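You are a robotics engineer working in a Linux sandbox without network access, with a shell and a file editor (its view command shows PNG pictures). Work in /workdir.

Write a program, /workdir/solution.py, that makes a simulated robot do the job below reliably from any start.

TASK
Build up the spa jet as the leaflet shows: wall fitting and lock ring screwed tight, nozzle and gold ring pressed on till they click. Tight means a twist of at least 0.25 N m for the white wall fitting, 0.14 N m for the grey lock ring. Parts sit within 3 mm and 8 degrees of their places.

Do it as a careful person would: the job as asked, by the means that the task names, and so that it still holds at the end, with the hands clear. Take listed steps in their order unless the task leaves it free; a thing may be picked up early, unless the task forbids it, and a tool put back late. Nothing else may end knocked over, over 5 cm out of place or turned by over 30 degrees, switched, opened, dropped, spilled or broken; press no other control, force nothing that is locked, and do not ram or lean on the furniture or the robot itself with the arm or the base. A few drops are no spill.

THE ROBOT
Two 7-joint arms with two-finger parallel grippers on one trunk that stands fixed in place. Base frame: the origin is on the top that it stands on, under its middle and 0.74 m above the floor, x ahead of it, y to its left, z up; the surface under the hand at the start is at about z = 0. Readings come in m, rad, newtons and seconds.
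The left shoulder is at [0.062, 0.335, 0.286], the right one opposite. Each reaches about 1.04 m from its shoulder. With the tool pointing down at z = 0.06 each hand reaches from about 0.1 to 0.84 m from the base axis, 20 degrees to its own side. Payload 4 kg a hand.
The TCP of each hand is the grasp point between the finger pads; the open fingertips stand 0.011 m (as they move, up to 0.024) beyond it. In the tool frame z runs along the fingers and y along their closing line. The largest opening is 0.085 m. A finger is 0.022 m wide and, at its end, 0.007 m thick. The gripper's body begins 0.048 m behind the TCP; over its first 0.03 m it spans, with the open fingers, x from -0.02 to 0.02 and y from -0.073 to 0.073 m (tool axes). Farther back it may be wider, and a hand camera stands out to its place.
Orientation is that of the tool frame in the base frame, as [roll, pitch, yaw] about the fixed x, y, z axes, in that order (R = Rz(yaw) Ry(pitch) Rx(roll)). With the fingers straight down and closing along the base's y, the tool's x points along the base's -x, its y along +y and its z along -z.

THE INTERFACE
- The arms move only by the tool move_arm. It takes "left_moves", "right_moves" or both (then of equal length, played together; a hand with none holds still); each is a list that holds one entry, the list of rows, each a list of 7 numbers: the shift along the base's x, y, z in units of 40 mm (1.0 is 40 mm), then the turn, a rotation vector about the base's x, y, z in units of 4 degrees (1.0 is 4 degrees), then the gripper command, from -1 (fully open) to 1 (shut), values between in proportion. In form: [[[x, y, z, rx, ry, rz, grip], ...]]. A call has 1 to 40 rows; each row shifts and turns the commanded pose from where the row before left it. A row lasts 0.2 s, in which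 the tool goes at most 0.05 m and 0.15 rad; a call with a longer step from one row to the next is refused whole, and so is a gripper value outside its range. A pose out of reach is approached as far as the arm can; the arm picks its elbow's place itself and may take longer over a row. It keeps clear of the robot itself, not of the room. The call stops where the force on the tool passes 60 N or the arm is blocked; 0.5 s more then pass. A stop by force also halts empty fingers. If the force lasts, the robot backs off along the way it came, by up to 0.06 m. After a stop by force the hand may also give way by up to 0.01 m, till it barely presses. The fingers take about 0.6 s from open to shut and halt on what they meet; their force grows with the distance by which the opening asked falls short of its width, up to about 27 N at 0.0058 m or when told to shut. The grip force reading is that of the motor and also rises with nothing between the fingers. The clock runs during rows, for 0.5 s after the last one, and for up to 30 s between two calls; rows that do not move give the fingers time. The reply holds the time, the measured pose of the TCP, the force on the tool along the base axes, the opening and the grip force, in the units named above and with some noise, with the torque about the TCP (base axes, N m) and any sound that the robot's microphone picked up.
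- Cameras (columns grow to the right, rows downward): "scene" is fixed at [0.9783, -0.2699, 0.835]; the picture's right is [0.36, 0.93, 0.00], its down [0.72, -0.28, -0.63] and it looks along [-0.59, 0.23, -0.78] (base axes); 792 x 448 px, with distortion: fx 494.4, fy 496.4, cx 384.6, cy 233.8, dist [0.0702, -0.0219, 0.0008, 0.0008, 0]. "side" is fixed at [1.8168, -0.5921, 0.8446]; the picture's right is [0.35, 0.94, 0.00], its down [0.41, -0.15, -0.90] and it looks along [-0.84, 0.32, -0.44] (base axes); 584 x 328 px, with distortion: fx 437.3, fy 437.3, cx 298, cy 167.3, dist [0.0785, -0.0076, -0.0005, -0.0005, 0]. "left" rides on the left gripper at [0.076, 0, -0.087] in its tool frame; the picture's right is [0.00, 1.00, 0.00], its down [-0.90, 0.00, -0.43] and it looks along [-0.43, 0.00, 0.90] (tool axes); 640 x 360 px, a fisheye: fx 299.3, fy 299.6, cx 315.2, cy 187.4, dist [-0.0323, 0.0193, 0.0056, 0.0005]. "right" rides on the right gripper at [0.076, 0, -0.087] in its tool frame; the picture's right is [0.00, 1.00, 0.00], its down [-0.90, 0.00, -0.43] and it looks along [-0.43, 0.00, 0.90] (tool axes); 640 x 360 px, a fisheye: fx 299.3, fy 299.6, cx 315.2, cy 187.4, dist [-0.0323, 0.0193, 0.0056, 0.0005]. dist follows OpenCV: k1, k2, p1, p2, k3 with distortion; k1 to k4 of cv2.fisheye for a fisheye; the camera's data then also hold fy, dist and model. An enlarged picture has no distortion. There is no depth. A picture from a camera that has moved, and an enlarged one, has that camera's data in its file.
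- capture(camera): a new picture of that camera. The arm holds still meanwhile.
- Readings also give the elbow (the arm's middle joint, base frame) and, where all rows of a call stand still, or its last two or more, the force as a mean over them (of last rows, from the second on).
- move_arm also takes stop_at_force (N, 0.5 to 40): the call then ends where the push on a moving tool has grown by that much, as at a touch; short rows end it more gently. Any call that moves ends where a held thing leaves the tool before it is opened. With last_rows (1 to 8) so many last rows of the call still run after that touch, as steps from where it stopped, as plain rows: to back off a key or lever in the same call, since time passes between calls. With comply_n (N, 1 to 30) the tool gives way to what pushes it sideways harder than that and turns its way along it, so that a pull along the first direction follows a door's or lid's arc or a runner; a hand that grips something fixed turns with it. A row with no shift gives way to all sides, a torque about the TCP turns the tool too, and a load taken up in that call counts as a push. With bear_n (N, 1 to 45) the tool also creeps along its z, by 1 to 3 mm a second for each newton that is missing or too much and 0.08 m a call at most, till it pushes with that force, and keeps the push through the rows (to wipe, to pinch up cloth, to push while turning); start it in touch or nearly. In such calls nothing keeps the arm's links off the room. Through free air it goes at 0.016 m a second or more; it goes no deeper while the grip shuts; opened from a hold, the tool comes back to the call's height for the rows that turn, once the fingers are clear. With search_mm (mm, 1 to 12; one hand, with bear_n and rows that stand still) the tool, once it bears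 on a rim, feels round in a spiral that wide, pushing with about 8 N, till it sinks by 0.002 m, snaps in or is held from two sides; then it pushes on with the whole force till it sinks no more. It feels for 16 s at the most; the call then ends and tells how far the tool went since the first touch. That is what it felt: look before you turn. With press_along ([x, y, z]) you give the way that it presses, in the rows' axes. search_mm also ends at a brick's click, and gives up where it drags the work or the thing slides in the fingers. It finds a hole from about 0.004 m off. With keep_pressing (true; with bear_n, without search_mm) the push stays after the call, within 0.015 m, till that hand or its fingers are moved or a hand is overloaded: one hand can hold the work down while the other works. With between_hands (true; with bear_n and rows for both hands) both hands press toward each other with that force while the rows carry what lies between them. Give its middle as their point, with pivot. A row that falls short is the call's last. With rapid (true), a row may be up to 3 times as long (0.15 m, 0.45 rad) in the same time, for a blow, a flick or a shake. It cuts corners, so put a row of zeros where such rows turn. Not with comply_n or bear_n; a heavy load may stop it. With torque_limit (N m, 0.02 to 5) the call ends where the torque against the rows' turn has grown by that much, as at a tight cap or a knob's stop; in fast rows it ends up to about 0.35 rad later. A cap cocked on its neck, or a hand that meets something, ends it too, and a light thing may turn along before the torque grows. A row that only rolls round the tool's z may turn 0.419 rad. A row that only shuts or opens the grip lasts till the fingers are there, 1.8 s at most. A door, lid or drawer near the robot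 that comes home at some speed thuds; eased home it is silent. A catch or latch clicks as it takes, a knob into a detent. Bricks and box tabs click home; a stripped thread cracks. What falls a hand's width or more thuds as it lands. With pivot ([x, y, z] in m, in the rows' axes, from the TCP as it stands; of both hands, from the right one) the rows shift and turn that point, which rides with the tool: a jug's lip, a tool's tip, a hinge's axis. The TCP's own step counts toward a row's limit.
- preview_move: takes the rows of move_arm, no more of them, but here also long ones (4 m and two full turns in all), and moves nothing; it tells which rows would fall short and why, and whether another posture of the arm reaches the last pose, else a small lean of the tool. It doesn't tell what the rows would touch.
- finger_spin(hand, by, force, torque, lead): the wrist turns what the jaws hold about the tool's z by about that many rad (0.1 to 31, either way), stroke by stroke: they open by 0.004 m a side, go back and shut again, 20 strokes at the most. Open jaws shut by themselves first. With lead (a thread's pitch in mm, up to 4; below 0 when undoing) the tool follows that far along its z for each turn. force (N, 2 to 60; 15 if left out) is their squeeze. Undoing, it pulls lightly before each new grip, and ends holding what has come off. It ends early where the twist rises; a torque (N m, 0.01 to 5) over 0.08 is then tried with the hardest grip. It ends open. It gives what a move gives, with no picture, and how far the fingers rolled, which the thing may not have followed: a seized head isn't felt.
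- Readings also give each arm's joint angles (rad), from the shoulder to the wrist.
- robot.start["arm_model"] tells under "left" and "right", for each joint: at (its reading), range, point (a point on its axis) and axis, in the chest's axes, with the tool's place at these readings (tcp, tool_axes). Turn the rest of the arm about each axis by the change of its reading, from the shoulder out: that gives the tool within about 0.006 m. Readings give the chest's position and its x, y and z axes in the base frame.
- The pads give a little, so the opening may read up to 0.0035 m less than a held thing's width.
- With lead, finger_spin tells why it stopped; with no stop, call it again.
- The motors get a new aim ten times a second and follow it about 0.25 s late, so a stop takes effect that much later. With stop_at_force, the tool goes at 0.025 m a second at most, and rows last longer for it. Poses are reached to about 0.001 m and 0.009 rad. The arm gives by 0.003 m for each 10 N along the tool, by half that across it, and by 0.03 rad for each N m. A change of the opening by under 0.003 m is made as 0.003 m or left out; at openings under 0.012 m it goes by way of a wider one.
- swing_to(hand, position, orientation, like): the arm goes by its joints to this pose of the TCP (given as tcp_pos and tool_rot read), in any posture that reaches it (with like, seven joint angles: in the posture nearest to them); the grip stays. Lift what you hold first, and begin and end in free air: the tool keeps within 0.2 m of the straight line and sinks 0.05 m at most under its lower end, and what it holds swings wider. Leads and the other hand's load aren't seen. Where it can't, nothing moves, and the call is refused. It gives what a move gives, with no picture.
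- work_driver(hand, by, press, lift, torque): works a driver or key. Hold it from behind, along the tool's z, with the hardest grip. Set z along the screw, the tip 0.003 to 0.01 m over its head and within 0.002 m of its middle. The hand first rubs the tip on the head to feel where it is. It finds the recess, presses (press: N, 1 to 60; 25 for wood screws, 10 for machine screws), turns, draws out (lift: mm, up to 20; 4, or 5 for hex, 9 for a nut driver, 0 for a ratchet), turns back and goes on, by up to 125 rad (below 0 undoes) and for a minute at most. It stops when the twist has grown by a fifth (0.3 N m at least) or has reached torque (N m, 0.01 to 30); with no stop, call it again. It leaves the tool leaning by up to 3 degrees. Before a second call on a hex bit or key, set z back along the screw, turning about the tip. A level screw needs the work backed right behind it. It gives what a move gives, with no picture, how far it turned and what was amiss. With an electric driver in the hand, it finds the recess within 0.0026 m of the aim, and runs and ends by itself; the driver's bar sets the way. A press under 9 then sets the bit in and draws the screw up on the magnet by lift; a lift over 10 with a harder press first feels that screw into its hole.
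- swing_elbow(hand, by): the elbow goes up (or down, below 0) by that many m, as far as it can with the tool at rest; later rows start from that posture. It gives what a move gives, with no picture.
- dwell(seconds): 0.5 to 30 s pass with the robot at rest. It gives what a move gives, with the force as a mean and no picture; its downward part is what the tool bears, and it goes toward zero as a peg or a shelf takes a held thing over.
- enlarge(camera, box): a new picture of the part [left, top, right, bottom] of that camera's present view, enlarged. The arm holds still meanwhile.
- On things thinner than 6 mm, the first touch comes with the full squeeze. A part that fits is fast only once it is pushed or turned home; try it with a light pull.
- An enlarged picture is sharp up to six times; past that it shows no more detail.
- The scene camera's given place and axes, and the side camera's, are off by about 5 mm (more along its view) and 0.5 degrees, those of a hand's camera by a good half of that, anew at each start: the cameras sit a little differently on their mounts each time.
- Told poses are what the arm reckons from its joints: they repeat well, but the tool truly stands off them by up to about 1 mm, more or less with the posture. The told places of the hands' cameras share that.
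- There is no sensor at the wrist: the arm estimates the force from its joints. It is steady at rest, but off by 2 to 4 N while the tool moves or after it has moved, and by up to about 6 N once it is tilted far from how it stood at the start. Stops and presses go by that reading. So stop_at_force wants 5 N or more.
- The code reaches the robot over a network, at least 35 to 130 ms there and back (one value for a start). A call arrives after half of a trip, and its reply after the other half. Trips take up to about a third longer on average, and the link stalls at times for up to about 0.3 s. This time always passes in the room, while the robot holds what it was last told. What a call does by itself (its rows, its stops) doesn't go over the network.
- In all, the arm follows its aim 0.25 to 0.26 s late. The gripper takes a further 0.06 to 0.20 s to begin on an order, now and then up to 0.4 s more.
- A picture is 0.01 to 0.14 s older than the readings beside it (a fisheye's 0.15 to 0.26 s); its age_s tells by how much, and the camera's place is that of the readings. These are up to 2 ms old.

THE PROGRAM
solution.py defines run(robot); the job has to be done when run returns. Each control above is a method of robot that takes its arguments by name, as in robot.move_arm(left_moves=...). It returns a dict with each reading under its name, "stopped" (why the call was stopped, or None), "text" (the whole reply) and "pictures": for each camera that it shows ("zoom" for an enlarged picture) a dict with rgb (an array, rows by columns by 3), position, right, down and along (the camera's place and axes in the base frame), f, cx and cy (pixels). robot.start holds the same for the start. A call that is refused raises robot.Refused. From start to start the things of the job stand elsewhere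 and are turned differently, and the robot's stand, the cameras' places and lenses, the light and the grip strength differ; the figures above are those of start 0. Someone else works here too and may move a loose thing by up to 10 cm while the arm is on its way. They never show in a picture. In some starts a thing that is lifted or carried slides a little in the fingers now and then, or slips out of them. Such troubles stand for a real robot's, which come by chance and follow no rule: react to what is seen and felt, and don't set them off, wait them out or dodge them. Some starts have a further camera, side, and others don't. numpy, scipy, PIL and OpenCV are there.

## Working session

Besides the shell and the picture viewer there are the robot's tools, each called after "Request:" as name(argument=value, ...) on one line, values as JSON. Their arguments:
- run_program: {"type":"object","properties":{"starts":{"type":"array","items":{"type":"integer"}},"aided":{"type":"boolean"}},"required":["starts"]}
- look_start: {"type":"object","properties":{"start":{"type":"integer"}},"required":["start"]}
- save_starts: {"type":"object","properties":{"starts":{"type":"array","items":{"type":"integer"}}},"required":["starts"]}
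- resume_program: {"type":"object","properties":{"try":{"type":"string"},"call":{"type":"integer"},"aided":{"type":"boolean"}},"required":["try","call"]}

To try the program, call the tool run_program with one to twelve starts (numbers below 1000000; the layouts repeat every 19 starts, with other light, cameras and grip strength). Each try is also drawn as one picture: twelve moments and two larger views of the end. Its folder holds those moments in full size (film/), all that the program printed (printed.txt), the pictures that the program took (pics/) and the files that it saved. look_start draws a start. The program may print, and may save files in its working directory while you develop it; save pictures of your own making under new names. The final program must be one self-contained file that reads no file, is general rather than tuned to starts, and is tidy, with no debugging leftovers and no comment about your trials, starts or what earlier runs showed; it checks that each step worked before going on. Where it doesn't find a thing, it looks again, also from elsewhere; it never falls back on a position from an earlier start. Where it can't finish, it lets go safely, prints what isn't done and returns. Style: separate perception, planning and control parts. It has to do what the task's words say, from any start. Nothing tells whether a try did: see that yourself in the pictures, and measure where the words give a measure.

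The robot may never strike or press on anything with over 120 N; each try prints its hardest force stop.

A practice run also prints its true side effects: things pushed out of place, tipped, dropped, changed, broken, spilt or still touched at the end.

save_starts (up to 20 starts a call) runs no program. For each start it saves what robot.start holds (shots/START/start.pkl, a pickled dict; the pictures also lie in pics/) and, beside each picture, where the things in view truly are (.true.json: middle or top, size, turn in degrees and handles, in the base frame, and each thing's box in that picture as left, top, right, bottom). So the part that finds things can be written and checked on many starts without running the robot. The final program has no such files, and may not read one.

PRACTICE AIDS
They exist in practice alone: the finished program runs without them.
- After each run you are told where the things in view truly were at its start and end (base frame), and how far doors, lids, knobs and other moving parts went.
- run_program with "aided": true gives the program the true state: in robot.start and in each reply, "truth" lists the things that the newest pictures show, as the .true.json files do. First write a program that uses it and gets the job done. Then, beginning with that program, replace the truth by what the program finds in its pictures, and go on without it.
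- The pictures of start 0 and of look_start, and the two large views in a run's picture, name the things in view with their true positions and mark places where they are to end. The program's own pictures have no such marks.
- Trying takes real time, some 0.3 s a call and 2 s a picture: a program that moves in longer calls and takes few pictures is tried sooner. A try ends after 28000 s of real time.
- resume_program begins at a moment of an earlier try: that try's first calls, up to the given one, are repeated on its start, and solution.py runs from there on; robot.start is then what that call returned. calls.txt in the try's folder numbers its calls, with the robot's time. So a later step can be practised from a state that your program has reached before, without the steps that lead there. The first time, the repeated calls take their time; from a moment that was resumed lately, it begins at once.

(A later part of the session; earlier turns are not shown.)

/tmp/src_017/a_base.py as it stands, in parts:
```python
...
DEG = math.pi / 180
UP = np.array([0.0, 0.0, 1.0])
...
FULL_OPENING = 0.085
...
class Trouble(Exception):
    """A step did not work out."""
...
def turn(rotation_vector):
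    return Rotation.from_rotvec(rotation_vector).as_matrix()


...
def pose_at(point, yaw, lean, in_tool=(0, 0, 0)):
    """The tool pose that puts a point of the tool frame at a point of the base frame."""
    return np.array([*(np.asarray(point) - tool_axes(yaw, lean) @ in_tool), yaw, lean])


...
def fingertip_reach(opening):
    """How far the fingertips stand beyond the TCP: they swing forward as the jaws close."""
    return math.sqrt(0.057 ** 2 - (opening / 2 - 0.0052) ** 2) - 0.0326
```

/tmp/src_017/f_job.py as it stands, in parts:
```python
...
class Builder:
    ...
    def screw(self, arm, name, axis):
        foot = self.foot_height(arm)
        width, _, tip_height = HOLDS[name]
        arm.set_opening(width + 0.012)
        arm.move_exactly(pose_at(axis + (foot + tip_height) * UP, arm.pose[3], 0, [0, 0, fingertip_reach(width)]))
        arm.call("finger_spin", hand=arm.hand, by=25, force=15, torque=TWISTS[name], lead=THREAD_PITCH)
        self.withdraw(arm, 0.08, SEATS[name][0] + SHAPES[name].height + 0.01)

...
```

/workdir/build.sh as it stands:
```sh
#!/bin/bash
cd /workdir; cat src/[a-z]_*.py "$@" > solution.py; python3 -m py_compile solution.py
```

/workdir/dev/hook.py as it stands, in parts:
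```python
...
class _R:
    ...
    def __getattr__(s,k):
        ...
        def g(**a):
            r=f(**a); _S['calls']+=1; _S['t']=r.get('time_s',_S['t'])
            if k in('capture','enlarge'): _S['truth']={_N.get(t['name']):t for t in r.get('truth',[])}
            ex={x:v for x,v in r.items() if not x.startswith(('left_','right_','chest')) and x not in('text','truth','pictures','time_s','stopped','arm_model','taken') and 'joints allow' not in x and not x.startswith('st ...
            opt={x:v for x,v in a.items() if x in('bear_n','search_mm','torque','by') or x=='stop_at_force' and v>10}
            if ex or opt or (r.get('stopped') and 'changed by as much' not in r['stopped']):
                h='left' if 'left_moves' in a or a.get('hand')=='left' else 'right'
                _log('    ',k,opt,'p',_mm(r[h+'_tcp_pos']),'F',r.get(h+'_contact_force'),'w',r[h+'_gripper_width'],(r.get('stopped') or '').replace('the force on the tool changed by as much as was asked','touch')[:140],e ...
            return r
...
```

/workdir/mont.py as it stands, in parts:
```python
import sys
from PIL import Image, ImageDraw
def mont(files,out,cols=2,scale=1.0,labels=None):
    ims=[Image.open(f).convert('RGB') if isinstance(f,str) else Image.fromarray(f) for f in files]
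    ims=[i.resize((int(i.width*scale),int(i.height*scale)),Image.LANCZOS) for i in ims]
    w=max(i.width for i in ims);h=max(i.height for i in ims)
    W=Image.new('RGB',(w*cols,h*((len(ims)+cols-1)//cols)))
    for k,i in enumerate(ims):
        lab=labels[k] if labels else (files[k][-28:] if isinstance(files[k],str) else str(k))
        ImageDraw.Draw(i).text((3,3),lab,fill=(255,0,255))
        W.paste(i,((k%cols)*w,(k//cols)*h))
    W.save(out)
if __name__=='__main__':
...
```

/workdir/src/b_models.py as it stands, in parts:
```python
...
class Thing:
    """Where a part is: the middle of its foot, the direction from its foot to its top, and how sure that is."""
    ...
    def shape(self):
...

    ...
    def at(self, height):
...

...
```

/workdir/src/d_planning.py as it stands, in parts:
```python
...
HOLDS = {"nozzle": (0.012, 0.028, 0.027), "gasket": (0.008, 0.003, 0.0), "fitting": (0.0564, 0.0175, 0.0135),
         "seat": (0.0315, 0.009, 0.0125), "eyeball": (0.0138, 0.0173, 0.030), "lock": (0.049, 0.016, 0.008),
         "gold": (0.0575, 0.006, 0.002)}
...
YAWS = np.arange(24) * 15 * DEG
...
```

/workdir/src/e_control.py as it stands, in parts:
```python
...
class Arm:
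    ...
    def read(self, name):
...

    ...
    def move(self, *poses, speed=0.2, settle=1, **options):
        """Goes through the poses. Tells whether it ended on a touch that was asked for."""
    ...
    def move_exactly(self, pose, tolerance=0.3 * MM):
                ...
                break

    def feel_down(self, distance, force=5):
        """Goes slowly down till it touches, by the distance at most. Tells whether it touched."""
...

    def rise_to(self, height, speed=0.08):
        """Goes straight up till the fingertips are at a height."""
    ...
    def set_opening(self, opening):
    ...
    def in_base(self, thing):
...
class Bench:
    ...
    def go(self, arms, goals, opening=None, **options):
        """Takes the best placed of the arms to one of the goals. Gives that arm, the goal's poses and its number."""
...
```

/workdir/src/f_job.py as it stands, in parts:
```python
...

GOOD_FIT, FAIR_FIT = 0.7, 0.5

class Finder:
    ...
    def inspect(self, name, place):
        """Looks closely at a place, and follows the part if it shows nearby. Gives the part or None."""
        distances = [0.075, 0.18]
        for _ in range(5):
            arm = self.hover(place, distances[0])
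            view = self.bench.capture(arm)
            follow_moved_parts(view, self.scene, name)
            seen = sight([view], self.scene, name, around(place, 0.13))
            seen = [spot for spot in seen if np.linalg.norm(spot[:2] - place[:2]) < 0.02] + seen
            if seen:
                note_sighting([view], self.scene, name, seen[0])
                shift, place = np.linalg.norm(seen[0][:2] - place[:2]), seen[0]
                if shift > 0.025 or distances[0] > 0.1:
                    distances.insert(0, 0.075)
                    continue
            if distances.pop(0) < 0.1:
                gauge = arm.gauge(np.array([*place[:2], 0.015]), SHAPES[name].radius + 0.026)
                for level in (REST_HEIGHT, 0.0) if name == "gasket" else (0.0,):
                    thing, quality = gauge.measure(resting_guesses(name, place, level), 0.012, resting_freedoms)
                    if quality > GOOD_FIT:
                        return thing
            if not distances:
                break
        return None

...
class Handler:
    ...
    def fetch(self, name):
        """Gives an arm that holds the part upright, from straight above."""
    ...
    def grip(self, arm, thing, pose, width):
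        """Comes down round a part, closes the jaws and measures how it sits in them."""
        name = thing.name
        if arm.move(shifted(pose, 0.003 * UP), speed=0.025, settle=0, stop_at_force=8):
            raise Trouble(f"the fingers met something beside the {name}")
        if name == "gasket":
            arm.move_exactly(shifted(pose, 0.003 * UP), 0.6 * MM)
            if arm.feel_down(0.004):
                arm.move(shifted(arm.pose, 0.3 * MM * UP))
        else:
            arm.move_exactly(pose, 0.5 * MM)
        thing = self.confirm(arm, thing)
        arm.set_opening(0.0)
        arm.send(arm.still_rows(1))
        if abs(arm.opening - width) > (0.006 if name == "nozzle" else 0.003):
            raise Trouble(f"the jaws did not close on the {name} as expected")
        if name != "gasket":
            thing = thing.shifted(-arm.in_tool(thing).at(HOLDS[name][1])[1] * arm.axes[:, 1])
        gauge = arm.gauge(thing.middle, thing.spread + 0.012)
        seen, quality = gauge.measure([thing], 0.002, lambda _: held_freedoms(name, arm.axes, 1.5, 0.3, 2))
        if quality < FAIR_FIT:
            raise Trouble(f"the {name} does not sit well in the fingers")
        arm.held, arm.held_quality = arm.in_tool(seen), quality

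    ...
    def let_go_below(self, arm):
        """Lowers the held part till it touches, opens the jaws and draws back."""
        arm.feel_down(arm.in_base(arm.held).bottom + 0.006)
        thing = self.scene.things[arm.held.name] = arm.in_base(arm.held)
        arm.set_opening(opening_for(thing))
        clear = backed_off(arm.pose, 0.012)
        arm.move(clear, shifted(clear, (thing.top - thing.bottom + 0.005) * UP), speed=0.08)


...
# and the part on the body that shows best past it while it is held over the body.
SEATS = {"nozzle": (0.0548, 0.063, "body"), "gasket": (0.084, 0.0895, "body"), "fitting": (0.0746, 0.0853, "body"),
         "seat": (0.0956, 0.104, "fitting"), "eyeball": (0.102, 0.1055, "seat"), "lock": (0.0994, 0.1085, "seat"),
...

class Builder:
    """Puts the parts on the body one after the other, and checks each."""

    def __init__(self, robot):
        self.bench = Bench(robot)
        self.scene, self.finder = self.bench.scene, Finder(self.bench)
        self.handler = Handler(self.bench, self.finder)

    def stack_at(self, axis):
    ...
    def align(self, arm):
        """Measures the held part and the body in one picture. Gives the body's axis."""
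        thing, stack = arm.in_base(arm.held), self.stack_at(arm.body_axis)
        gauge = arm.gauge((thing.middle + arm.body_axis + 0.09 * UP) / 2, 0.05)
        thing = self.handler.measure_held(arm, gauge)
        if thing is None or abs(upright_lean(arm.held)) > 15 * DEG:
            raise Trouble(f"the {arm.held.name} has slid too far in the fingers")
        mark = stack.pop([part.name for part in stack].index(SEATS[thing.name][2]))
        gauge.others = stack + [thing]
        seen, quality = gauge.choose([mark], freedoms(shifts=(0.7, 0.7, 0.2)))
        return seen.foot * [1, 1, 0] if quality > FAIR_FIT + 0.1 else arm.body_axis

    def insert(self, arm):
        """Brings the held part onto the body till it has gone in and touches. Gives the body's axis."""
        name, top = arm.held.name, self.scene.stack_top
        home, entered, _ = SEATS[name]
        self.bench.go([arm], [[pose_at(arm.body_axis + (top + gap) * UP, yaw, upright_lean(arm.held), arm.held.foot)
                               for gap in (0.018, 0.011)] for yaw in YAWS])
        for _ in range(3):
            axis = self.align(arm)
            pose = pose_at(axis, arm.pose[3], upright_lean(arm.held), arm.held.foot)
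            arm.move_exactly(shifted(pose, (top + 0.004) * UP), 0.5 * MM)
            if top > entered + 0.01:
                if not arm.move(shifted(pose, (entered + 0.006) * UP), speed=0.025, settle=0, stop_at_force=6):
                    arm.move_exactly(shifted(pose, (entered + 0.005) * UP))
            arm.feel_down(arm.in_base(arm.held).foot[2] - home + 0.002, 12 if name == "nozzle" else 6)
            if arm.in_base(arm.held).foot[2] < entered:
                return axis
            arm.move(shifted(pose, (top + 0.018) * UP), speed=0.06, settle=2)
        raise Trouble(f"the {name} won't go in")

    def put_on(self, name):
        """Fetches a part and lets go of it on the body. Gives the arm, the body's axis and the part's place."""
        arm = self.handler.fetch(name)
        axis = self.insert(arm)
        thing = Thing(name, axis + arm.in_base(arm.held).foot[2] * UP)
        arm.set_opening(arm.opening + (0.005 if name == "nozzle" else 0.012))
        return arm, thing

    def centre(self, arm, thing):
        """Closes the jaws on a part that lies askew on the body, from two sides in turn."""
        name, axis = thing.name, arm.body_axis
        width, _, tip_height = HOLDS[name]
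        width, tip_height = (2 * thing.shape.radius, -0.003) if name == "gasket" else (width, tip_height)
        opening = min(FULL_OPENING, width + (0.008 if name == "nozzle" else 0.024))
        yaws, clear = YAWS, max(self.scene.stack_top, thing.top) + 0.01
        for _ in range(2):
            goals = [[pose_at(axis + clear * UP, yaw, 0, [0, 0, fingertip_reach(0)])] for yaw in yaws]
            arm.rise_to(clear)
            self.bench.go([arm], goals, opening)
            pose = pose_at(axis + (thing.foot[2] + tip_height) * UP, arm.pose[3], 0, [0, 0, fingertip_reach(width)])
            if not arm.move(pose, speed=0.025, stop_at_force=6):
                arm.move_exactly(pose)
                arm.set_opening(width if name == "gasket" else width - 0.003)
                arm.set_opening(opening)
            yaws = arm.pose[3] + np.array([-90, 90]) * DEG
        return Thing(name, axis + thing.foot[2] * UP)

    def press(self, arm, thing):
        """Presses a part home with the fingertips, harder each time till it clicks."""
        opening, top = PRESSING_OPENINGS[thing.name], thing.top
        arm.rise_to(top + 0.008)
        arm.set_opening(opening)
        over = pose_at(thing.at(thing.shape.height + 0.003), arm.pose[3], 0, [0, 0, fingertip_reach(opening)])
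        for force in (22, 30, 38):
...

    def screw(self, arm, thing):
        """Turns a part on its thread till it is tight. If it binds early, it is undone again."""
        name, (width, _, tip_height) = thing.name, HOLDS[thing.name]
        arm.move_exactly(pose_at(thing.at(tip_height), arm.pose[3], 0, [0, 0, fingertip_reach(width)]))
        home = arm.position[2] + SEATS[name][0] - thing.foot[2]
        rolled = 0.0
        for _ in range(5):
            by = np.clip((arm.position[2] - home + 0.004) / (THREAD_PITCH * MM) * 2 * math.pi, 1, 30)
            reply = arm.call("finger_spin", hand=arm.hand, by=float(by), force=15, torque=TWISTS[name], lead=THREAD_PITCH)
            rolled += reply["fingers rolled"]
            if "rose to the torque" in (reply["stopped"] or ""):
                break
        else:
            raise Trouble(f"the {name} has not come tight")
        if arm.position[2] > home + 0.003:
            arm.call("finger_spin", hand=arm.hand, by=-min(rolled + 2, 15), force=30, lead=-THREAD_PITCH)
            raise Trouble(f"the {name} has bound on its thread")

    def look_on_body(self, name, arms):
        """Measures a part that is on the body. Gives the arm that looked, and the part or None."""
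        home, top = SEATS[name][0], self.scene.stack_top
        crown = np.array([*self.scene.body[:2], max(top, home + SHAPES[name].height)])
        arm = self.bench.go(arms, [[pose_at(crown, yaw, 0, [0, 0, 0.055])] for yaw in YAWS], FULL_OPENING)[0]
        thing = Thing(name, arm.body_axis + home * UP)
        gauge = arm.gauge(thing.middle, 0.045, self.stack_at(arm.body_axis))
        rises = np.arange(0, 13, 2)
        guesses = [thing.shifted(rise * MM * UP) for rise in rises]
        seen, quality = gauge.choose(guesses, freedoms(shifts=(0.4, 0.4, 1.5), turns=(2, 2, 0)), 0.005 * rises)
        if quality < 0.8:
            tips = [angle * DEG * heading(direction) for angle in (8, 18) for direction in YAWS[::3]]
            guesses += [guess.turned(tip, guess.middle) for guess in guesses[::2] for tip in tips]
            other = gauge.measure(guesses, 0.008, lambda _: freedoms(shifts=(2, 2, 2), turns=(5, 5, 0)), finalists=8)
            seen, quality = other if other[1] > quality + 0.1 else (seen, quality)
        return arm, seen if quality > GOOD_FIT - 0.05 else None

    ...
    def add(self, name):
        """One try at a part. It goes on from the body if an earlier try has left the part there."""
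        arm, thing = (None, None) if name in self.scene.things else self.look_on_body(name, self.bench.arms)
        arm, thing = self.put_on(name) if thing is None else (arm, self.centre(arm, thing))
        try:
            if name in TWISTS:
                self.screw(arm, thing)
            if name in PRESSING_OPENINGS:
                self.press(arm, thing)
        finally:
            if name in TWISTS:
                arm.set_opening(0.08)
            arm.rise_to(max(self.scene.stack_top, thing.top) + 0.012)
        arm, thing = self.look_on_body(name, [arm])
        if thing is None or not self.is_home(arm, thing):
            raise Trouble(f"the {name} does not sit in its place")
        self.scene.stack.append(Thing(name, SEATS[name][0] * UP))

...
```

```bash
cd /workdir && python3 - <<'EOF'
p='src/f_job.py'; s=open(p).read()
s=s.replace("GOOD_FIT, FAIR_FIT = 0.7, 0.5","GOOD_FIT, FAIR_FIT, POOR_FIT = 0.68, 0.6, 0.5")
s=s.replace('''0.3, 2))
        if quality < FAIR_FIT:''','''0.3, 2))
        if quality < POOR_FIT:''').replace('''        if quality < FAIR_FIT:
            return None''','''        if quality < POOR_FIT:
            return None''').replace("quality > FAIR_FIT + 0.1","quality > FAIR_FIT").replace("quality > GOOD_FIT - 0.05","quality > GOOD_FIT")
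s=s.replace("arm.in_base(arm.held).bottom + 0.006","arm.in_base(arm.held).bottom + 0.009")
a=s.index('SEATS = {'); b=s.index('class Builder')
s=s[:a]+'''SEATS = {"nozzle": (0.055, 0.0635, "body"), "gasket": (0.084, 0.0895, "body"), "fitting": (0.0737, 0.0855, "body"),
         "seat": (0.095, 0.104, "fitting"), "eyeball": (0.101, 0.1045, "seat"), "lock": (0.0972, 0.1072, "seat"),
         "gold": (0.1151, 0.123, "lock")}
TWISTS = {"fitting": 0.34, "lock": 0.2}
THREAD_PITCH = 3.0
SNAP_FITS = ("nozzle", "gold")


'''+s[b:]
s=s.replace("home + 0.002, 12 if name == \"nozzle\" else 6)","home + 0.002, 8 if name in SNAP_FITS else 6)")
a=s.index('    def put_on('); b=s.index('    def screw(')
s=s[:a]+'''    def put_on(self, name):
        """Fetches a part and brings it onto the body. Gives the arm, which still holds it, and the part."""
        arm = self.handler.fetch(name)
        axis = self.insert(arm)
        return arm, Thing(name, axis + arm.in_base(arm.held).foot[2] * UP)

    def centre(self, arm, thing):
        """Closes the jaws on a part that sits askew on the body, from two sides in turn. They stay closed."""
        name, clear = thing.name, max(self.scene.stack_top, thing.top) + 0.012
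        width = 2 * thing.shape.radius if name == "gasket" else HOLDS[name][0]
        tips = {"nozzle": 0.088, "gasket": 0.082}.get(name, thing.foot[2] + HOLDS[name][2])
        opening, yaws = min(FULL_OPENING, width + 0.024), YAWS
        for _ in range(2):
            arm.set_opening(opening)
            arm.rise_to(clear)
            self.bench.go([arm], [[pose_at(arm.body_axis + clear * UP, yaw, 0, [0, 0, fingertip_reach(opening)])] for yaw in yaws])
            pose = pose_at(arm.body_axis + tips * UP, arm.pose[3], 0, [0, 0, fingertip_reach(width)])
            if not arm.move(pose, speed=0.025, stop_at_force=6):
                arm.move_exactly(pose)
                arm.set_opening(width if name == "gasket" else 0.0)
            yaws = arm.pose[3] + np.array([-90, 90]) * DEG
        return Thing(name, arm.body_axis + thing.foot[2] * UP)

    def press(self, arm, name):
        """Presses the part in the jaws home, harder each time till it clicks."""
        for force in (0, 24, 32, 40):
            if force:
                arm.feel_down(0.028, force)
            if any(sound in hand.sounds for hand in self.bench.arms for sound in ("snap", "click")):
                return
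        raise Trouble(f"the {name} has not clicked")

'''+s[b:]
a=s.index('        try:\n            if name in TWISTS:\n                self.screw'); b=s.index('        arm, thing = self.look_on_body(name, [arm])')
s=s[:a]+'''        try:
            if name in SNAP_FITS:
                self.press(arm, name)
            if name in TWISTS:
                self.screw(arm, thing)
        finally:
            arm.set_opening(max(arm.opening, HOLDS[name][0]) + (0.004 if name == "nozzle" else 0.012))
            arm.rise_to(max(self.scene.stack_top, thing.top) + 0.012)
'''+s[b:]
s=s.replace('''        arm.move_exactly(pose_at(thing.at(tip_height), arm.pose[3], 0, [0, 0, fingertip_reach(width)]))
        home =''','''        arm.set_opening(width + 0.012)
        arm.move_exactly(pose_at(thing.at(tip_height), arm.pose[3], 0, [0, 0, fingertip_reach(width)]))
        home =''')
open(p,'w').write(s)
p='dev/hook.py'; s=open(p).read()
s=s.replace("(r.get('stopped') or '').replace('the force on the tool changed by as much as was asked','touch')[:140]","('touch' if 'changed by as much' in (r.get('stopped') or '') else r.get('stopped') or '')[:140]")
s=s.replace("opt={x:v for","opt={x:round(v,2) for")
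open(p,'w').write(s)
EOF
./build.sh dev/hook.py
cat > dev/rep.sh <<'EOF'
#!/bin/bash
# compact report of a run
for d in /workdir/runs/$1_start*; do echo "== $(basename $d) $(tail -1 $d/log.txt)"; grep -E '!!|CRASH|out of reach|stopped in|heard.: .(t|c)' $d/log.txt | cut -c1-${2:-150} | head -${3:-12}; done
EOF
chmod +x dev/rep.sh
```

```text
(no output)
```

Request:
run_program(starts=[1,2,3,4,5,6,7,8], aided=true)

```text
start 1: the program ran to its end; ended at 295 s after 151 calls; force stops 0; side effects: none; picture: runs/021_start1/film.png
truly, at the start (base frame, m): black gasket middle [0.144, 0.258, 0.011], turned -96.0 degrees; red ball seat middle [0.396, 0.116, 0.009], turned 67.0 degrees; silver eyeball middle [0.241, -0.136, 0.021], turned -42.0 degrees; blue nozzle middle [0.462, 0.298, 0.009], turned -80.0 degrees; white wall fitting middle [0.339, 0.299, 0.018], turned 74.0 degrees; grey lock ring middle [0.311, -0.198, 0.015], turned 19.0 degrees; gold face ring middle [0.06, -0.217, 0.009], turned 84.0 degrees; spa jet leaflet middle [0.577, 0.01, 0.133], turned -103.0 degrees; jet parts block middle [0.284, 0.19, 0.008], turned -90.0 degrees; gasket rest middle [0.144, 0.258, 0.004], turned -96.0 degrees
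truly, at the end (base frame, m): black gasket middle [0.144, 0.258, 0.011], turned -96.0 degrees; red ball seat middle [0.396, 0.116, 0.009], turned 67.0 degrees; silver eyeball middle [0.241, -0.136, 0.021], turned -42.0 degrees; blue nozzle middle [0.312, 0.2, 0.023], turned 131.0 degrees; white wall fitting middle [0.339, 0.299, 0.018], turned 74.0 degrees; grey lock ring middle [0.311, -0.198, 0.015], turned 19.0 degrees; gold face ring middle [0.06, -0.217, 0.009], turned 84.0 degrees
nozzle: the nozzle slipped out of the fingers
nozzle: there is no safe route
nozzle: there is no safe route
Giving up: the nozzle is not to be found
Not done: nozzle, gasket, fitting, seat, eyeball, lock, gold

start 2: the program ran to its end; ended at 806 s after 408 calls; force stops 0; side effects: none; picture: runs/021_start2/film.png
truly, at the start (base frame, m): black gasket middle [0.174, 0.272, 0.011], turned -71.0 degrees; red ball seat middle [0.155, -0.025, 0.009], turned -178.0 degrees; silver eyeball middle [0.417, -0.054, 0.021], turned -28.0 degrees; blue nozzle middle [0.457, 0.335, 0.009], turned -151.0 degrees; white wall fitting middle [0.422, 0.098, 0.018], turned 12.0 degrees; grey lock ring middle [0.209, 0.038, 0.015], turned 86.0 degrees; gold face ring middle [0.363, -0.357, 0.009], turned 27.0 degrees; spa jet leaflet middle [0.607, 0.122, 0.133], turned -88.0 degrees; jet parts block middle [0.334, 0.24, 0.008], turned -90.0 degrees; gasket rest middle [0.174, 0.272, 0.004], turned -71.0 degrees
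truly, at the end (base frame, m): black gasket middle [0.334, 0.05, 0.087], turned -79.0 degrees; red ball seat middle [0.335, 0.05, 0.104], turned -154.0 degrees; silver eyeball middle [0.334, 0.05, 0.122], turned -75.0 degrees; blue nozzle middle [0.334, 0.05, 0.072], turned -29.0 degrees; white wall fitting middle [0.334, 0.05, 0.091], turned 6.0 degrees; grey lock ring middle [0.334, 0.05, 0.112], turned 72.0 degrees; gold face ring middle [0.334, 0.05, 0.124], turned 69.0 degrees
seat: the seat has been moved
seat: the seat slipped out of the fingers
eyeball: the eyeball slipped out of the fingers
eyeball: the eyeball does not sit in its place
The spa jet is built up.

start 3: the program ran to its end; ended at 572 s after 270 calls; force stops 0; side effects: none; picture: runs/021_start3/film.png
truly, at the start (base frame, m): black gasket middle [0.203, 0.225, 0.011], turned -100.0 degrees; red ball seat middle [0.211, -0.15, 0.009], turned -6.0 degrees; silver eyeball middle [0.387, -0.195, 0.021], turned 89.0 degrees; blue nozzle middle [0.228, -0.072, 0.009], turned -9.0 degrees; white wall fitting middle [0.391, 0.291, 0.018], turned -56.0 degrees; grey lock ring middle [0.422, -0.018, 0.015], turned -49.0 degrees; gold face ring middle [0.328, -0.278, 0.009], turned 98.0 degrees; jet parts block middle [0.334, 0.14, 0.008], turned -90.0 degrees; gasket rest middle [0.203, 0.225, 0.004], turned -100.0 degrees; spa jet leaflet middle [0.627, -0.095, 0.133], turned -107.0 degrees
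truly, at the end (base frame, m): black gasket middle [0.334, -0.05, 0.087], turned -99.0 degrees; red ball seat middle [0.334, -0.051, 0.104], turned -7.0 degrees; silver eyeball middle [0.334, -0.051, 0.122], turned 89.0 degrees; blue nozzle middle [0.334, -0.05, 0.073], turned 38.0 degrees; white wall fitting middle [0.334, -0.05, 0.091], turned -65.0 degrees; grey lock ring middle [0.334, -0.05, 0.112], turned -44.0 degrees; gold face ring middle [0.334, -0.05, 0.124], turned 105.0 degrees
The spa jet is built up.

start 4: the program ran to its end; ended at 580 s after 271 calls; force stops 0; side effects: none; picture: runs/021_start4/film.png
truly, at the start (base frame, m): black gasket middle [0.26, -0.188, 0.011], turned -26.0 degrees; red ball seat middle [0.871, -0.02, 0.009], turned 150.0 degrees; silver eyeball middle [0.395, -0.14, 0.021], turned 23.0 degrees; blue nozzle middle [0.582, -0.131, 0.009], turned -120.0 degrees; white wall fitting middle [0.213, 0.089, 0.018], turned -62.0 degrees; grey lock ring middle [0.699, -0.035, 0.015], turned 65.0 degrees; gold face ring middle [0.665, -0.149, 0.009], turned -166.0 degrees; spa jet leaflet middle [0.512, 0.264, 0.133], turned 9.0 degrees; jet parts block middle [0.31, -0.016, 0.008], turned 0.0 degrees; gasket rest middle [0.26, -0.188, 0.004], turned -26.0 degrees
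truly, at the end (base frame, m): black gasket middle [0.501, -0.016, 0.087], turned -29.0 degrees; red ball seat middle [0.5, -0.016, 0.104], turned -120.0 degrees; silver eyeball middle [0.5, -0.016, 0.122], turned 23.0 degrees; blue nozzle middle [0.5, -0.016, 0.072], turned 71.0 degrees; white wall fitting middle [0.5, -0.016, 0.091], turned -72.0 degrees; grey lock ring middle [0.5, -0.016, 0.112], turned 72.0 degrees; gold face ring middle [0.5, -0.016, 0.124], turned -165.0 degrees
The spa jet is built up.

start 5: the program ran to its end; ended at 90 s after 53 calls; force stops 0; side effects: none; picture: runs/021_start5/film.png
truly, at the start (base frame, m): black gasket middle [0.27, 0.037, 0.011], turned -17.0 degrees; red ball seat middle [0.657, -0.133, 0.009], turned 99.0 degrees; silver eyeball middle [0.423, -0.136, 0.021], turned -21.0 degrees; blue nozzle middle [0.529, 0.064, 0.009], turned 8.0 degrees; white wall fitting middle [0.281, 0.14, 0.018], turned 102.0 degrees; grey lock ring middle [0.787, -0.061, 0.015], turned -165.0 degrees; gold face ring middle [0.927, -0.148, 0.009], turned 70.0 degrees; jet parts block middle [0.41, -0.016, 0.008], turned 0.0 degrees; gasket rest middle [0.27, 0.037, 0.004], turned -17.0 degrees; spa jet leaflet middle [0.73, 0.218, 0.133], turned -8.0 degrees
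truly, at the end (base frame, m): black gasket middle [0.27, 0.037, 0.011], turned -17.0 degrees; red ball seat middle [0.657, -0.133, 0.009], turned 99.0 degrees; silver eyeball middle [0.423, -0.136, 0.021], turned -21.0 degrees; blue nozzle middle [0.529, 0.064, 0.009], turned 8.0 degrees; white wall fitting middle [0.281, 0.14, 0.018], turned 102.0 degrees; grey lock ring middle [0.787, -0.061, 0.015], turned -165.0 degrees; gold face ring middle [0.927, -0.148, 0.009], turned 70.0 degrees
nozzle: there is no safe route
nozzle: there is no safe route
nozzle: there is no safe route
nozzle: there is no safe route
nozzle: there is no safe route
nozzle: there is no safe route
nozzle: there is no safe route
nozzle: there is no safe route
Giving up: the nozzle could not be fitted
Not done: nozzle, gasket, fitting, seat, eyeball, lock, gold

start 6: the program ran to its end; ended at 668 s after 312 calls; force stops 0; side effects: none; picture: runs/021_start6/film.png
truly, at the start (base frame, m): black gasket middle [0.293, 0.298, 0.011], turned -114.0 degrees; red ball seat middle [0.376, -0.085, 0.009], turned -76.0 degrees; silver eyeball middle [0.154, 0.29, 0.021], turned 2.0 degrees; blue nozzle middle [0.383, -0.015, 0.009], turned -141.0 degrees; white wall fitting middle [0.394, 0.097, 0.018], turned 153.0 degrees; grey lock ring middle [0.166, -0.004, 0.015], turned 144.0 degrees; gold face ring middle [0.252, -0.339, 0.009], turned 2.0 degrees; spa jet leaflet middle [0.585, 0.031, 0.133], turned -79.0 degrees; gasket rest middle [0.293, 0.298, 0.004], turned -114.0 degrees; jet parts block middle [0.284, 0.19, 0.008], turned -90.0 degrees
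truly, at the end (base frame, m): black gasket middle [0.285, 0.0, 0.087], turned -121.0 degrees; red ball seat middle [0.284, 0.0, 0.104], turned -75.0 degrees; silver eyeball middle [0.284, 0.0, 0.122], turned 63.0 degrees; blue nozzle middle [0.284, 0.0, 0.072], turned 54.0 degrees; white wall fitting middle [0.284, 0.0, 0.091], turned 149.0 degrees; grey lock ring middle [0.284, 0.0, 0.112], turned 148.0 degrees; gold face ring middle [0.284, 0.0, 0.124], turned 3.0 degrees
nozzle: the nozzle slipped out of the fingers
The spa jet is built up.

start 7: the program ran to its end; ended at 552 s after 249 calls; force stops 0; side effects: none; picture: runs/021_start7/film.png
truly, at the start (base frame, m): black gasket middle [0.188, 0.25, 0.011], turned -96.0 degrees; red ball seat middle [0.417, -0.184, 0.009], turned -149.0 degrees; silver eyeball middle [0.232, 0.022, 0.021], turned -128.0 degrees; blue nozzle middle [0.409, 0.209, 0.009], turned -102.0 degrees; white wall fitting middle [0.589, 0.252, 0.018], turned 167.0 degrees; grey lock ring middle [0.452, 0.019, 0.015], turned 127.0 degrees; gold face ring middle [0.187, -0.216, 0.009], turned 126.0 degrees; spa jet leaflet middle [0.628, -0.106, 0.133], turned -92.0 degrees; jet parts block middle [0.334, 0.14, 0.008], turned -90.0 degrees; gasket rest middle [0.188, 0.25, 0.004], turned -96.0 degrees
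truly, at the end (base frame, m): black gasket middle [0.334, -0.05, 0.087], turned -99.0 degrees; red ball seat middle [0.333, -0.05, 0.104], turned -148.0 degrees; silver eyeball middle [0.333, -0.05, 0.122], turned -128.0 degrees; blue nozzle middle [0.334, -0.05, 0.072], turned 74.0 degrees; white wall fitting middle [0.334, -0.05, 0.091], turned 115.0 degrees; grey lock ring middle [0.334, -0.05, 0.112], turned 132.0 degrees; gold face ring middle [0.334, -0.05, 0.124], turned 124.0 degrees
The spa jet is built up.

start 8: the program ran to its end; ended at 1325 s after 1036 calls; force stops 0; side effects: none; picture: runs/021_start8/film.png
truly, at the start (base frame, m): black gasket middle [0.219, 0.198, 0.011], turned -117.0 degrees; red ball seat middle [0.418, -0.084, 0.009], turned -172.0 degrees; silver eyeball middle [0.386, 0.051, 0.021], turned 7.0 degrees; blue nozzle middle [0.376, -0.216, 0.009], turned -151.0 degrees; white wall fitting middle [0.438, 0.227, 0.018], turned -151.0 degrees; grey lock ring middle [0.347, -0.322, 0.015], turned 88.0 degrees; gold face ring middle [0.211, -0.257, 0.009], turned 93.0 degrees; spa jet leaflet middle [0.582, -0.116, 0.133], turned -82.0 degrees; jet parts block middle [0.284, 0.09, 0.008], turned -90.0 degrees; gasket rest middle [0.219, 0.198, 0.004], turned -117.0 degrees
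truly, at the end (base frame, m): black gasket middle [0.219, 0.198, 0.011], turned -117.0 degrees; red ball seat middle [0.418, -0.084, 0.009], turned -172.0 degrees; silver eyeball middle [0.386, 0.051, 0.021], turned 7.0 degrees; blue nozzle middle [0.129, -0.1, 0.008], turned 168.0 degrees; white wall fitting middle [0.438, 0.227, 0.018], turned -151.0 degrees; grey lock ring middle [0.347, -0.322, 0.015], turned 88.0 degrees; gold face ring middle [0.211, -0.257, 0.009], turned 93.0 degrees
nozzle: the nozzle won't stand upright within reach
nozzle: the nozzle won't stand upright within reach
nozzle: the nozzle won't stand upright within reach
nozzle: the nozzle won't stand upright within reach
nozzle: the nozzle won't stand upright within reach
nozzle: the nozzle won't stand upright within reach
nozzle: the nozzle won't stand upright within reach
nozzle: the nozzle won't stand upright within reach
Giving up: the nozzle could not be fitted
Not done: nozzle, gasket, fitting, seat, eyeball, lock, gold
```

```bash
cd /workdir; sed -n '5,40p' runs/021_start1/log.txt | cut -c1-175; echo; sed -n '1,14p' runs/021_start5/log.txt | cut -c1-175; echo; sed -n '5,32p' runs/021_start8/log.txt | cut -c1-175
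```

```text
  74.2 #29 add =========== nozzle
  79.0 #30   hover left [458.3 302.4] 0.075 yaw-30 lean0
  79.0 #32    measure g9/8 nozzle foot[459.5 315.5 8.6] tilt90.5 err[0.4 0.7 -0.5] ttilt90 q0.91
  86.5 #35    measure g10/9 nozzle foot[459.4 315.3 8.7] tilt90.0 err[0.4 0.5 -0.3] ttilt90 q0.88
  89.8 #38    measure g11/10 nozzle foot[459.4 313.7 9.7] tilt90.9 err[0.3 -1.0 0.5] ttilt90 q0.96
  92.0 #41    measure g12/11 nozzle foot[460.2 313.3 10.7] tilt92.7 err[0.1 -1.5 0.9] ttilt90 q0.93
  93.8 #42   pick left yaw100 lean38 w12.5 held[-16.3 -0.1 35.1] lean_up-54.4
  98.0 #43      move_arm {} p [184.0 113.2 68.6] F [0.1, -0.2, -0.5] w 0.0 stopped in row 18 (left hand): the held thing left the tool; the commanded pose is now the measured 
  98.0 #43   !! check_hold Trouble the nozzle slipped out of the fingers
  98.0 #43 add =========== nozzle
 102.6 #46    choose7 g13/12 nozzle foot[284.5 0.1 55.0] tilt1.1 err[85.8 -100.8 64.0] ttilt98 q0.36 moved [-0.3 -0.0 0.0]
 102.6 #46    measure g13/13 nozzle foot[278.5 -3.8 67.6] tilt18.7 err[75.0 -107.8 75.7] ttilt98 q0.53
 102.6 #46   look_on_body left None
 111.3 #50   overview 2
 119.6 #51   hover right [201.3 102.0] 0.075 yaw90 lean-0
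 119.6 #53    measure g14/14 nozzle foot[209.0 114.3 10.4] tilt98.0 err[0.4 -0.5 0.1] ttilt98 q0.90
 135.3 #57    measure g15/15 nozzle foot[209.4 114.7 11.1] tilt99.1 err[0.9 -0.1 0.4] ttilt98 q0.95
 138.5 #60    measure g16/16 nozzle foot[209.5 114.9 11.3] tilt99.2 err[1.0 0.0 0.6] ttilt98 q0.95
 140.8 #63    measure g17/17 nozzle foot[209.7 114.8 11.6] tilt99.9 err[1.2 0.0 0.7] ttilt98 q0.92
 142.8 #64   pick left yaw-125 lean-42 w11.5 held[17.9 0.4 37.0] lean_up57.6
 142.8 #64   !! set_down OutOfReach there is no safe route
 144.0 #65   !! set_down OutOfReach there is no safe route
 144.0 #65 add =========== nozzle
 156.3 #68    choose7 g18/18 nozzle foot[283.8 0.4 56.0] tilt1.8 err[-259.8 -310.0 -637.1] ttilt120 q0.36 moved [-0.5 0.5 1.0]
 156.3 #68    measure g18/19 nozzle foot[280.3 0.3 48.6] tilt17.0 err[-258.8 -309.2 -645.1] ttilt120 q0.58
 156.3 #68   look_on_body right None
 170.2 #74      move_arm {} p [519.9 299.1 719.0] F [0.2, 0.0, -0.1] w 0.0853  {'heard': 'thud, thud'}
 175.9 #77   overview 4
 181.4 #78   hover left [311.7 200.6] 0.075 yaw60 lean-0
 181.4 #80    measure g19/20 nozzle foot[329.2 213.3 9.0] tilt92.3 err[2.1 5.6 -14.7] ttilt98 q0.58
 184.5 #81   hover left [317.3 207.0] 0.18 yaw60 lean-0
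 187.3 #83   hover left [316.1 203.4] 0.075 yaw60 lean-0
 187.3 #85    measure g20/21 nozzle foot[328.7 213.1 9.1] tilt92.6 err[1.6 5.4 -14.7] ttilt98 q0.58
 190.2 #86   hover left [317.4 206.8] 0.18 yaw60 lean0
 193.1 #88   hover left [315.7 203.5] 0.075 yaw60 lean0
 193.1 #90    measure g21/22 nozzle foot[329.6 211.2 8.6] tilt91.3 err[1.4 6.1 -14.8] ttilt98 q0.60

  20.2 #11   overview 4
  20.2 #11   survey body[ 0.606 -0.016  0.   ] seat[659.5 -132.9] nozzle[529.5 61.8] gold[935.0 -144.7] gasket[270.8 35.5] fitting[283.4 139.3] lock[794.8 -63.0] eyeball[423.5
  39.6 #19   calibrate right [-1.3 0.5 -0.3 -0.2 1.3 0.9] [600.5 -16.0 0.0]
  63.7 #28   calibrate left [0.7 -1.7 -4.1 3.0 -1.8 -0.9] [600.0 -16.2 0.0]
  63.7 #28 add =========== nozzle
  67.0 #29   hover left [529.5 61.8] 0.075 yaw-90 lean-0
  67.0 #31    measure g9/8 nozzle foot[511.6 61.8 8.9] tilt92.3 err[-0.5 -0.1 -0.8] ttilt90 q0.86
  67.0 #31   !! pick OutOfReach there is no safe route
  67.0 #31   !! pick OutOfReach there is no safe route
  67.0 #31 add =========== nozzle
  69.8 #32   hover left [528.5 63.9] 0.075 yaw-90 lean0
  69.8 #34    measure g10/9 nozzle foot[511.6 61.9 8.8] tilt91.9 err[-0.6 -0.0 -0.8] ttilt90 q0.87
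  69.8 #34   !! pick OutOfReach there is no safe route
  69.8 #34   !! pick OutOfReach there is no safe route

  65.0 #28 add =========== nozzle
  68.7 #29   hover left [378.5 -215.8] 0.075 yaw-90 lean-0
  68.7 #31    measure g9/8 nozzle foot[392.1 -208.4 8.5] tilt90.5 err[1.2 -0.7 -0.6] ttilt90 q0.90
  68.7 #31   !! pick OutOfReach there is no safe route
  75.1 #34    measure g10/9 nozzle foot[392.8 -209.3 9.0] tilt90.3 err[1.9 -1.4 -0.1] ttilt90 q0.95
  79.4 #38    measure g11/10 nozzle foot[392.2 -208.7 9.2] tilt90.2 err[1.3 -0.9 0.2] ttilt90 q0.93
  81.8 #41    measure g12/11 nozzle foot[393.1 -210.2 9.3] tilt90.3 err[1.2 -0.4 0.2] ttilt90 q0.94
  83.6 #42   pick left yaw-151 lean0 w16.8 held[28.0 0.7 17.0] lean_up90.0
  88.2 #44    choose1 g13/12 nozzle foot[134.0 -83.4 38.6] tilt90.0 err[0.7 0.2 0.6] ttilt90 q0.90 moved [-0.2 -0.2 -0.1]
  91.5 #46   feel_down touch=True foot[133.9 -83.7 9.0]
  94.0 #48   set_down [126.4 -110.8 59.2] yaw-105 lean-1
  97.8 #50   hover left [129.5 -100.1] 0.075 yaw-90 lean-0
  97.8 #52    measure g14/13 nozzle foot[131.2 -83.2 8.5] tilt90.7 err[0.7 -0.6 0.3] ttilt90 q0.95
  97.8 #52   !! pick OutOfReach there is no safe route
 104.2 #55    measure g15/14 nozzle foot[131.2 -83.0 8.6] tilt90.7 err[0.7 -0.4 0.4] ttilt90 q0.92
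 108.5 #59    measure g16/15 nozzle foot[131.1 -83.0 8.6] tilt90.1 err[0.5 -0.4 0.5] ttilt90 q0.89
 110.7 #62    measure g17/16 nozzle foot[131.3 -83.0 8.6] tilt90.1 err[0.7 -0.4 0.6] ttilt90 q0.92
 112.5 #63   pick left yaw-105 lean0 w15.6 held[28.0 0.5 17.8] lean_up89.7
 114.5 #65    choose1 g18/17 nozzle foot[134.4 -84.1 37.5] tilt90.5 err[1.0 -0.6 0.4] ttilt91 q0.92 moved [-0.1 -0.3 -0.1]
 117.9 #67   feel_down touch=True foot[133.9 -83.8 8.8]
 120.4 #69   set_down [126.2 -111.3 59.6] yaw-105 lean-1
 124.2 #71   hover left [129.5 -100.3] 0.075 yaw-90 lean-0
 124.2 #73    measure g19/18 nozzle foot[133.6 -83.4 8.6] tilt90.5 err[0.4 0.2 0.4] ttilt90 q0.94
 124.2 #73   !! pick OutOfReach there is no safe route
 130.2 #76    measure g20/19 nozzle foot[133.6 -83.6 8.7] tilt90.6 err[0.4 -0.0 0.5] ttilt90 q0.92
 133.5 #79    measure g21/20 nozzle foot[133.6 -83.5 8.6] tilt90.0 err[0.3 0.0 0.6] ttilt90 q0.93
 135.7 #82    measure g22/21 nozzle foot[135.1 -81.8 8.9] tilt87.9 err[0.8 -1.2 -1.5] ttilt86 q0.88
 137.6 #83   pick left yaw-104 lean0 w12.0 held[30.2 1.0 17.6] lean_up88.1
```

```bash
cd /workdir && for s in 2 6; do echo == $s; grep -B2 -A9 "left the tool" runs/021_start$s/log.txt | grep -vE "check_hold|add ==" | cut -c1-150; done; grep -B6 -A12 "eyeball does not sit" runs/021_start2/log.txt | cut -c1-150; echo; grep -hE "choose42|measure.*choose" runs/021*/log.txt | cut -c1-150 | head -20
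```

```text
== 2
 352.0 #157    measure g37/39 seat foot[111.1 -97.8 -0.0] tilt0.6 err[0.1 1.1 -0.0] ttilt0 q0.98
 353.5 #158   pick left yaw0 lean0 w32.0 held[0.0 0.6 35.4] lean_up0.2
 355.7 #159      move_arm {} p [188.9 -47.1 162.3] F [-0.2, -0.2, -0.8] w 0.0 stopped in row 8 (left hand): the held thing left the tool; the commande
 359.9 #162    choose7 g38/40 seat foot[334.1 50.6 98.7] tilt0.6 err[170.2 109.6 98.7] ttilt0 q0.53 moved [-0.2 -0.1 3.7]
 359.9 #162    measure g38/41 seat foot[330.2 50.3 107.3] tilt17.9 err[164.1 107.5 106.9] ttilt0 q0.67
 359.9 #162   look_on_body left None
 375.6 #170   overview 4
 383.5 #171   hover right [161.5 -59.0] 0.075 yaw-180 lean-0
 383.5 #173    measure g39/42 seat foot[163.8 -58.2 -0.5] tilt0.0 err[-0.2 0.8 -0.5] ttilt0 q0.97
 388.3 #176    measure g40/43 seat foot[163.7 -58.2 -0.8] tilt0.0 err[-0.3 0.8 -0.8] ttilt0 q0.99
--
 420.5 #204    measure g48/52 eyeball foot[416.5 -52.9 -0.2] tilt1.9 err[0.2 0.2 0.1] ttilt1 q0.95
 422.1 #205   pick right yaw180 lean0 w14.0 held[-1.1 0.0 54.5] lean_up-1.8
 424.1 #206      move_arm {} p [375.7 -1.1 185.6] F [0.2, -1.2, -2.2] w 0.0 stopped in row 8 (right hand): the held thing left the tool; the commanded
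 427.5 #209    choose7 g49/53 eyeball foot[333.8 50.6 111.6] tilt0.6 err[-71.9 86.5 120.9] ttilt103 q0.44 moved [-0.4 -0.1 10.6]
 427.5 #209    measure g49/54 eyeball foot[337.8 49.9 105.2] tilt18.9 err[-61.3 86.4 113.3] ttilt103 q0.72
 427.5 #209   look_on_body right eyeball foot[337.8 49.9 105.2] tilt18.9 err[-61.3 86.4 113.3] ttilt103
 457.0 #231    choose7 g50/55 eyeball foot[334.3 50.4 113.4] tilt0.9 err[-71.5 86.7 122.7] ttilt103 q0.50 moved [0.0 -0.3 12.4]
 457.0 #231    measure g50/56 eyeball foot[326.9 56.3 103.7] tilt17.9 err[-75.3 97.6 111.9] ttilt103 q0.56
 457.0 #231   look_on_body right None
 457.0 #231   !! add Trouble the eyeball does not sit in its place
== 6
 427.5 #209    choose7 g49/53 eyeball foot[333.8 50.6 111.6] tilt0.6 err[-71.9 86.5 120.9] ttilt103 q0.44 moved [-0.4 -0.1 10.6]
 427.5 #209    measure g49/54 eyeball foot[337.8 49.9 105.2] tilt18.9 err[-61.3 86.4 113.3] ttilt103 q0.72
 427.5 #209   look_on_body right eyeball foot[337.8 49.9 105.2] tilt18.9 err[-61.3 86.4 113.3] ttilt103
 457.0 #231    choose7 g50/55 eyeball foot[334.3 50.4 113.4] tilt0.9 err[-71.5 86.7 122.7] ttilt103 q0.50 moved [0.0 -0.3 12.4]
 457.0 #231    measure g50/56 eyeball foot[326.9 56.3 103.7] tilt17.9 err[-75.3 97.6 111.9] ttilt103 q0.56
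 457.0 #231   look_on_body right None
 457.0 #231   !! add Trouble the eyeball does not sit in its place
 457.0 #231 add =========== eyeball
 459.7 #233    choose7 g51/57 eyeball foot[334.4 50.8 105.4] tilt0.2 err[-71.6 86.9 114.6] ttilt103 q0.48 moved [0.2 0.2 4.4]
 459.7 #233    measure g51/58 eyeball foot[334.1 52.4 103.7] tilt20.1 err[-71.8 95.7 111.6] ttilt103 q0.63
 459.7 #233   look_on_body right None
 479.4 #243   overview 5
 489.7 #245   hover right [407.5 -34.5] 0.075 yaw-30 lean-0
 489.7 #247    measure g52/59 eyeball foot[427.3 -31.2 15.6] tilt101.8 err[0.9 0.8 -0.8] ttilt103 q0.70
 489.7 #247   !! pick OutOfReach there is no safe route
 496.5 #250    measure g53/60 eyeball foot[426.8 -32.1 15.3] tilt101.5 err[0.2 0.9 -0.9] ttilt103 q0.81
 499.8 #253    measure g54/61 eyeball foot[425.5 -32.6 13.8] tilt97.7 err[-1.5 1.7 -1.0] ttilt103 q0.85
 501.8 #256    measure g55/62 eyeball foot[424.9 -32.3 14.0] tilt97.8 err[-2.1 1.0 -0.9] ttilt103 q0.79
 503.5 #257   pick right yaw-169 lean0 w24.8 held[14.8 0.9 13.7] lean_up97.8

 507.3 #259    choose42 g56/64 eyeball foot[422.0 -204.7 49.8] tilt107.7 err[0.9 3.3 -1.6] ttilt110 q0.75 moved [-0.1 1.2 4.2]
 137.8 #89    choose42 g23/23 nozzle foot[334.5 -51.1 103.7] tilt1.2 err[0.4 -1.4 -0.3] ttilt1 q0.80 moved [0.3 -0.2 -1.2]
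 120.4 #65    choose42 g17/17 nozzle foot[499.9 -14.6 104.2] tilt2.3 err[0.5 0.1 0.2] ttilt2 q0.79 moved [-0.1 0.9 -0.6]
 167.1 #75    choose42 g19/20 nozzle foot[98.5 120.6 28.7] tilt13.0 err[-1.7 0.2 0.2] ttilt9 q0.97 moved [-6.6 -0.0 -0.9]
 477.6 #234    choose42 g54/60 eyeball foot[285.0 -0.6 131.2] tilt0.8 err[2.1 0.1 1.4] ttilt2 q0.86 moved [0.5 -0.0 0.7]
 604.9 #455    choose42 g113/113 nozzle foot[135.0 -83.8 28.9] tilt76.6 err[-1.2 -4.8 -4.2] ttilt91 q0.64 moved [0.0 -0.2 -8.7]
```

```bash
cd /workdir && ls runs/021_start3/pics | head -20; python3 mont.py v/a.png 2 1.0 $(ls runs/021_start3/pics/*_left.png | sed -n '2,4p') $(ls runs/021_start3/pics/*_right.png | sed -n '3p'); cat dev/geo.py | head -20
```

```text
000_left.json
000_left.png
000_right.json
000_right.png
000_scene.json
000_scene.png
000_side.json
000_side.png
004_left.json
004_left.png
006_left.json
006_left.png
010_right.json
010_right.png
013_right.json
013_right.png
014_scene.json
014_scene.png
017_zoom.json
017_zoom.png
import pickle,sys,numpy as np,cv2
from scipy.spatial.transform import Rotation as Rot
def projc(z,P):
    A=np.array([z['right'],z['down'],z['along']]).T; Q=(np.asarray(P,float)-z['position'])@A
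    x,y=Q[...,0]/Q[...,2],Q[...,1]/Q[...,2]; fy=z.get('fy',z['f'])
    if z.get('model')=='fisheye':
        r=np.hypot(Q[...,0],Q[...,1]); t=np.arctan2(r,Q[...,2]); k=z['dist']; d=t*(1+k[0]*t**2+k[1]*t**4+k[2]*t**6+k[3]*t**8)
        x,y=Q[...,0]/r*d,Q[...,1]/r*d
    elif 'dist' in z:
        k=z['dist']; r2=x*x+y*y; s=1+k[0]*r2+k[1]*r2*r2; x,y=x*s,y*s
    return np.stack([z['f']*x+z['cx'],fy*y+z['cy']],-1)
def plane(z,o,ex,ey,nx,ny,res,grid=None):
    u,v=np.meshgrid(np.arange(nx),np.arange(ny))
    P=np.array(o)+res*(u[...,None]*np.array(ex)+v[...,None]*np.array(ey))
    uv=projc(z,P).astype(np.float32); im=cv2.remap(z['rgb'],uv[...,0],uv[...,1],cv2.INTER_LINEAR)
    if grid:
        g=int(round(grid/res)); im[::g]=im[::g]//2+np.uint8([127,0,127]); im[:,::g]=im[:,::g]//2+np.uint8([127,0,127])
    return im
def st(s): return pickle.load(open(f'/workdir/shots/{s}/start.pkl','rb'))
```

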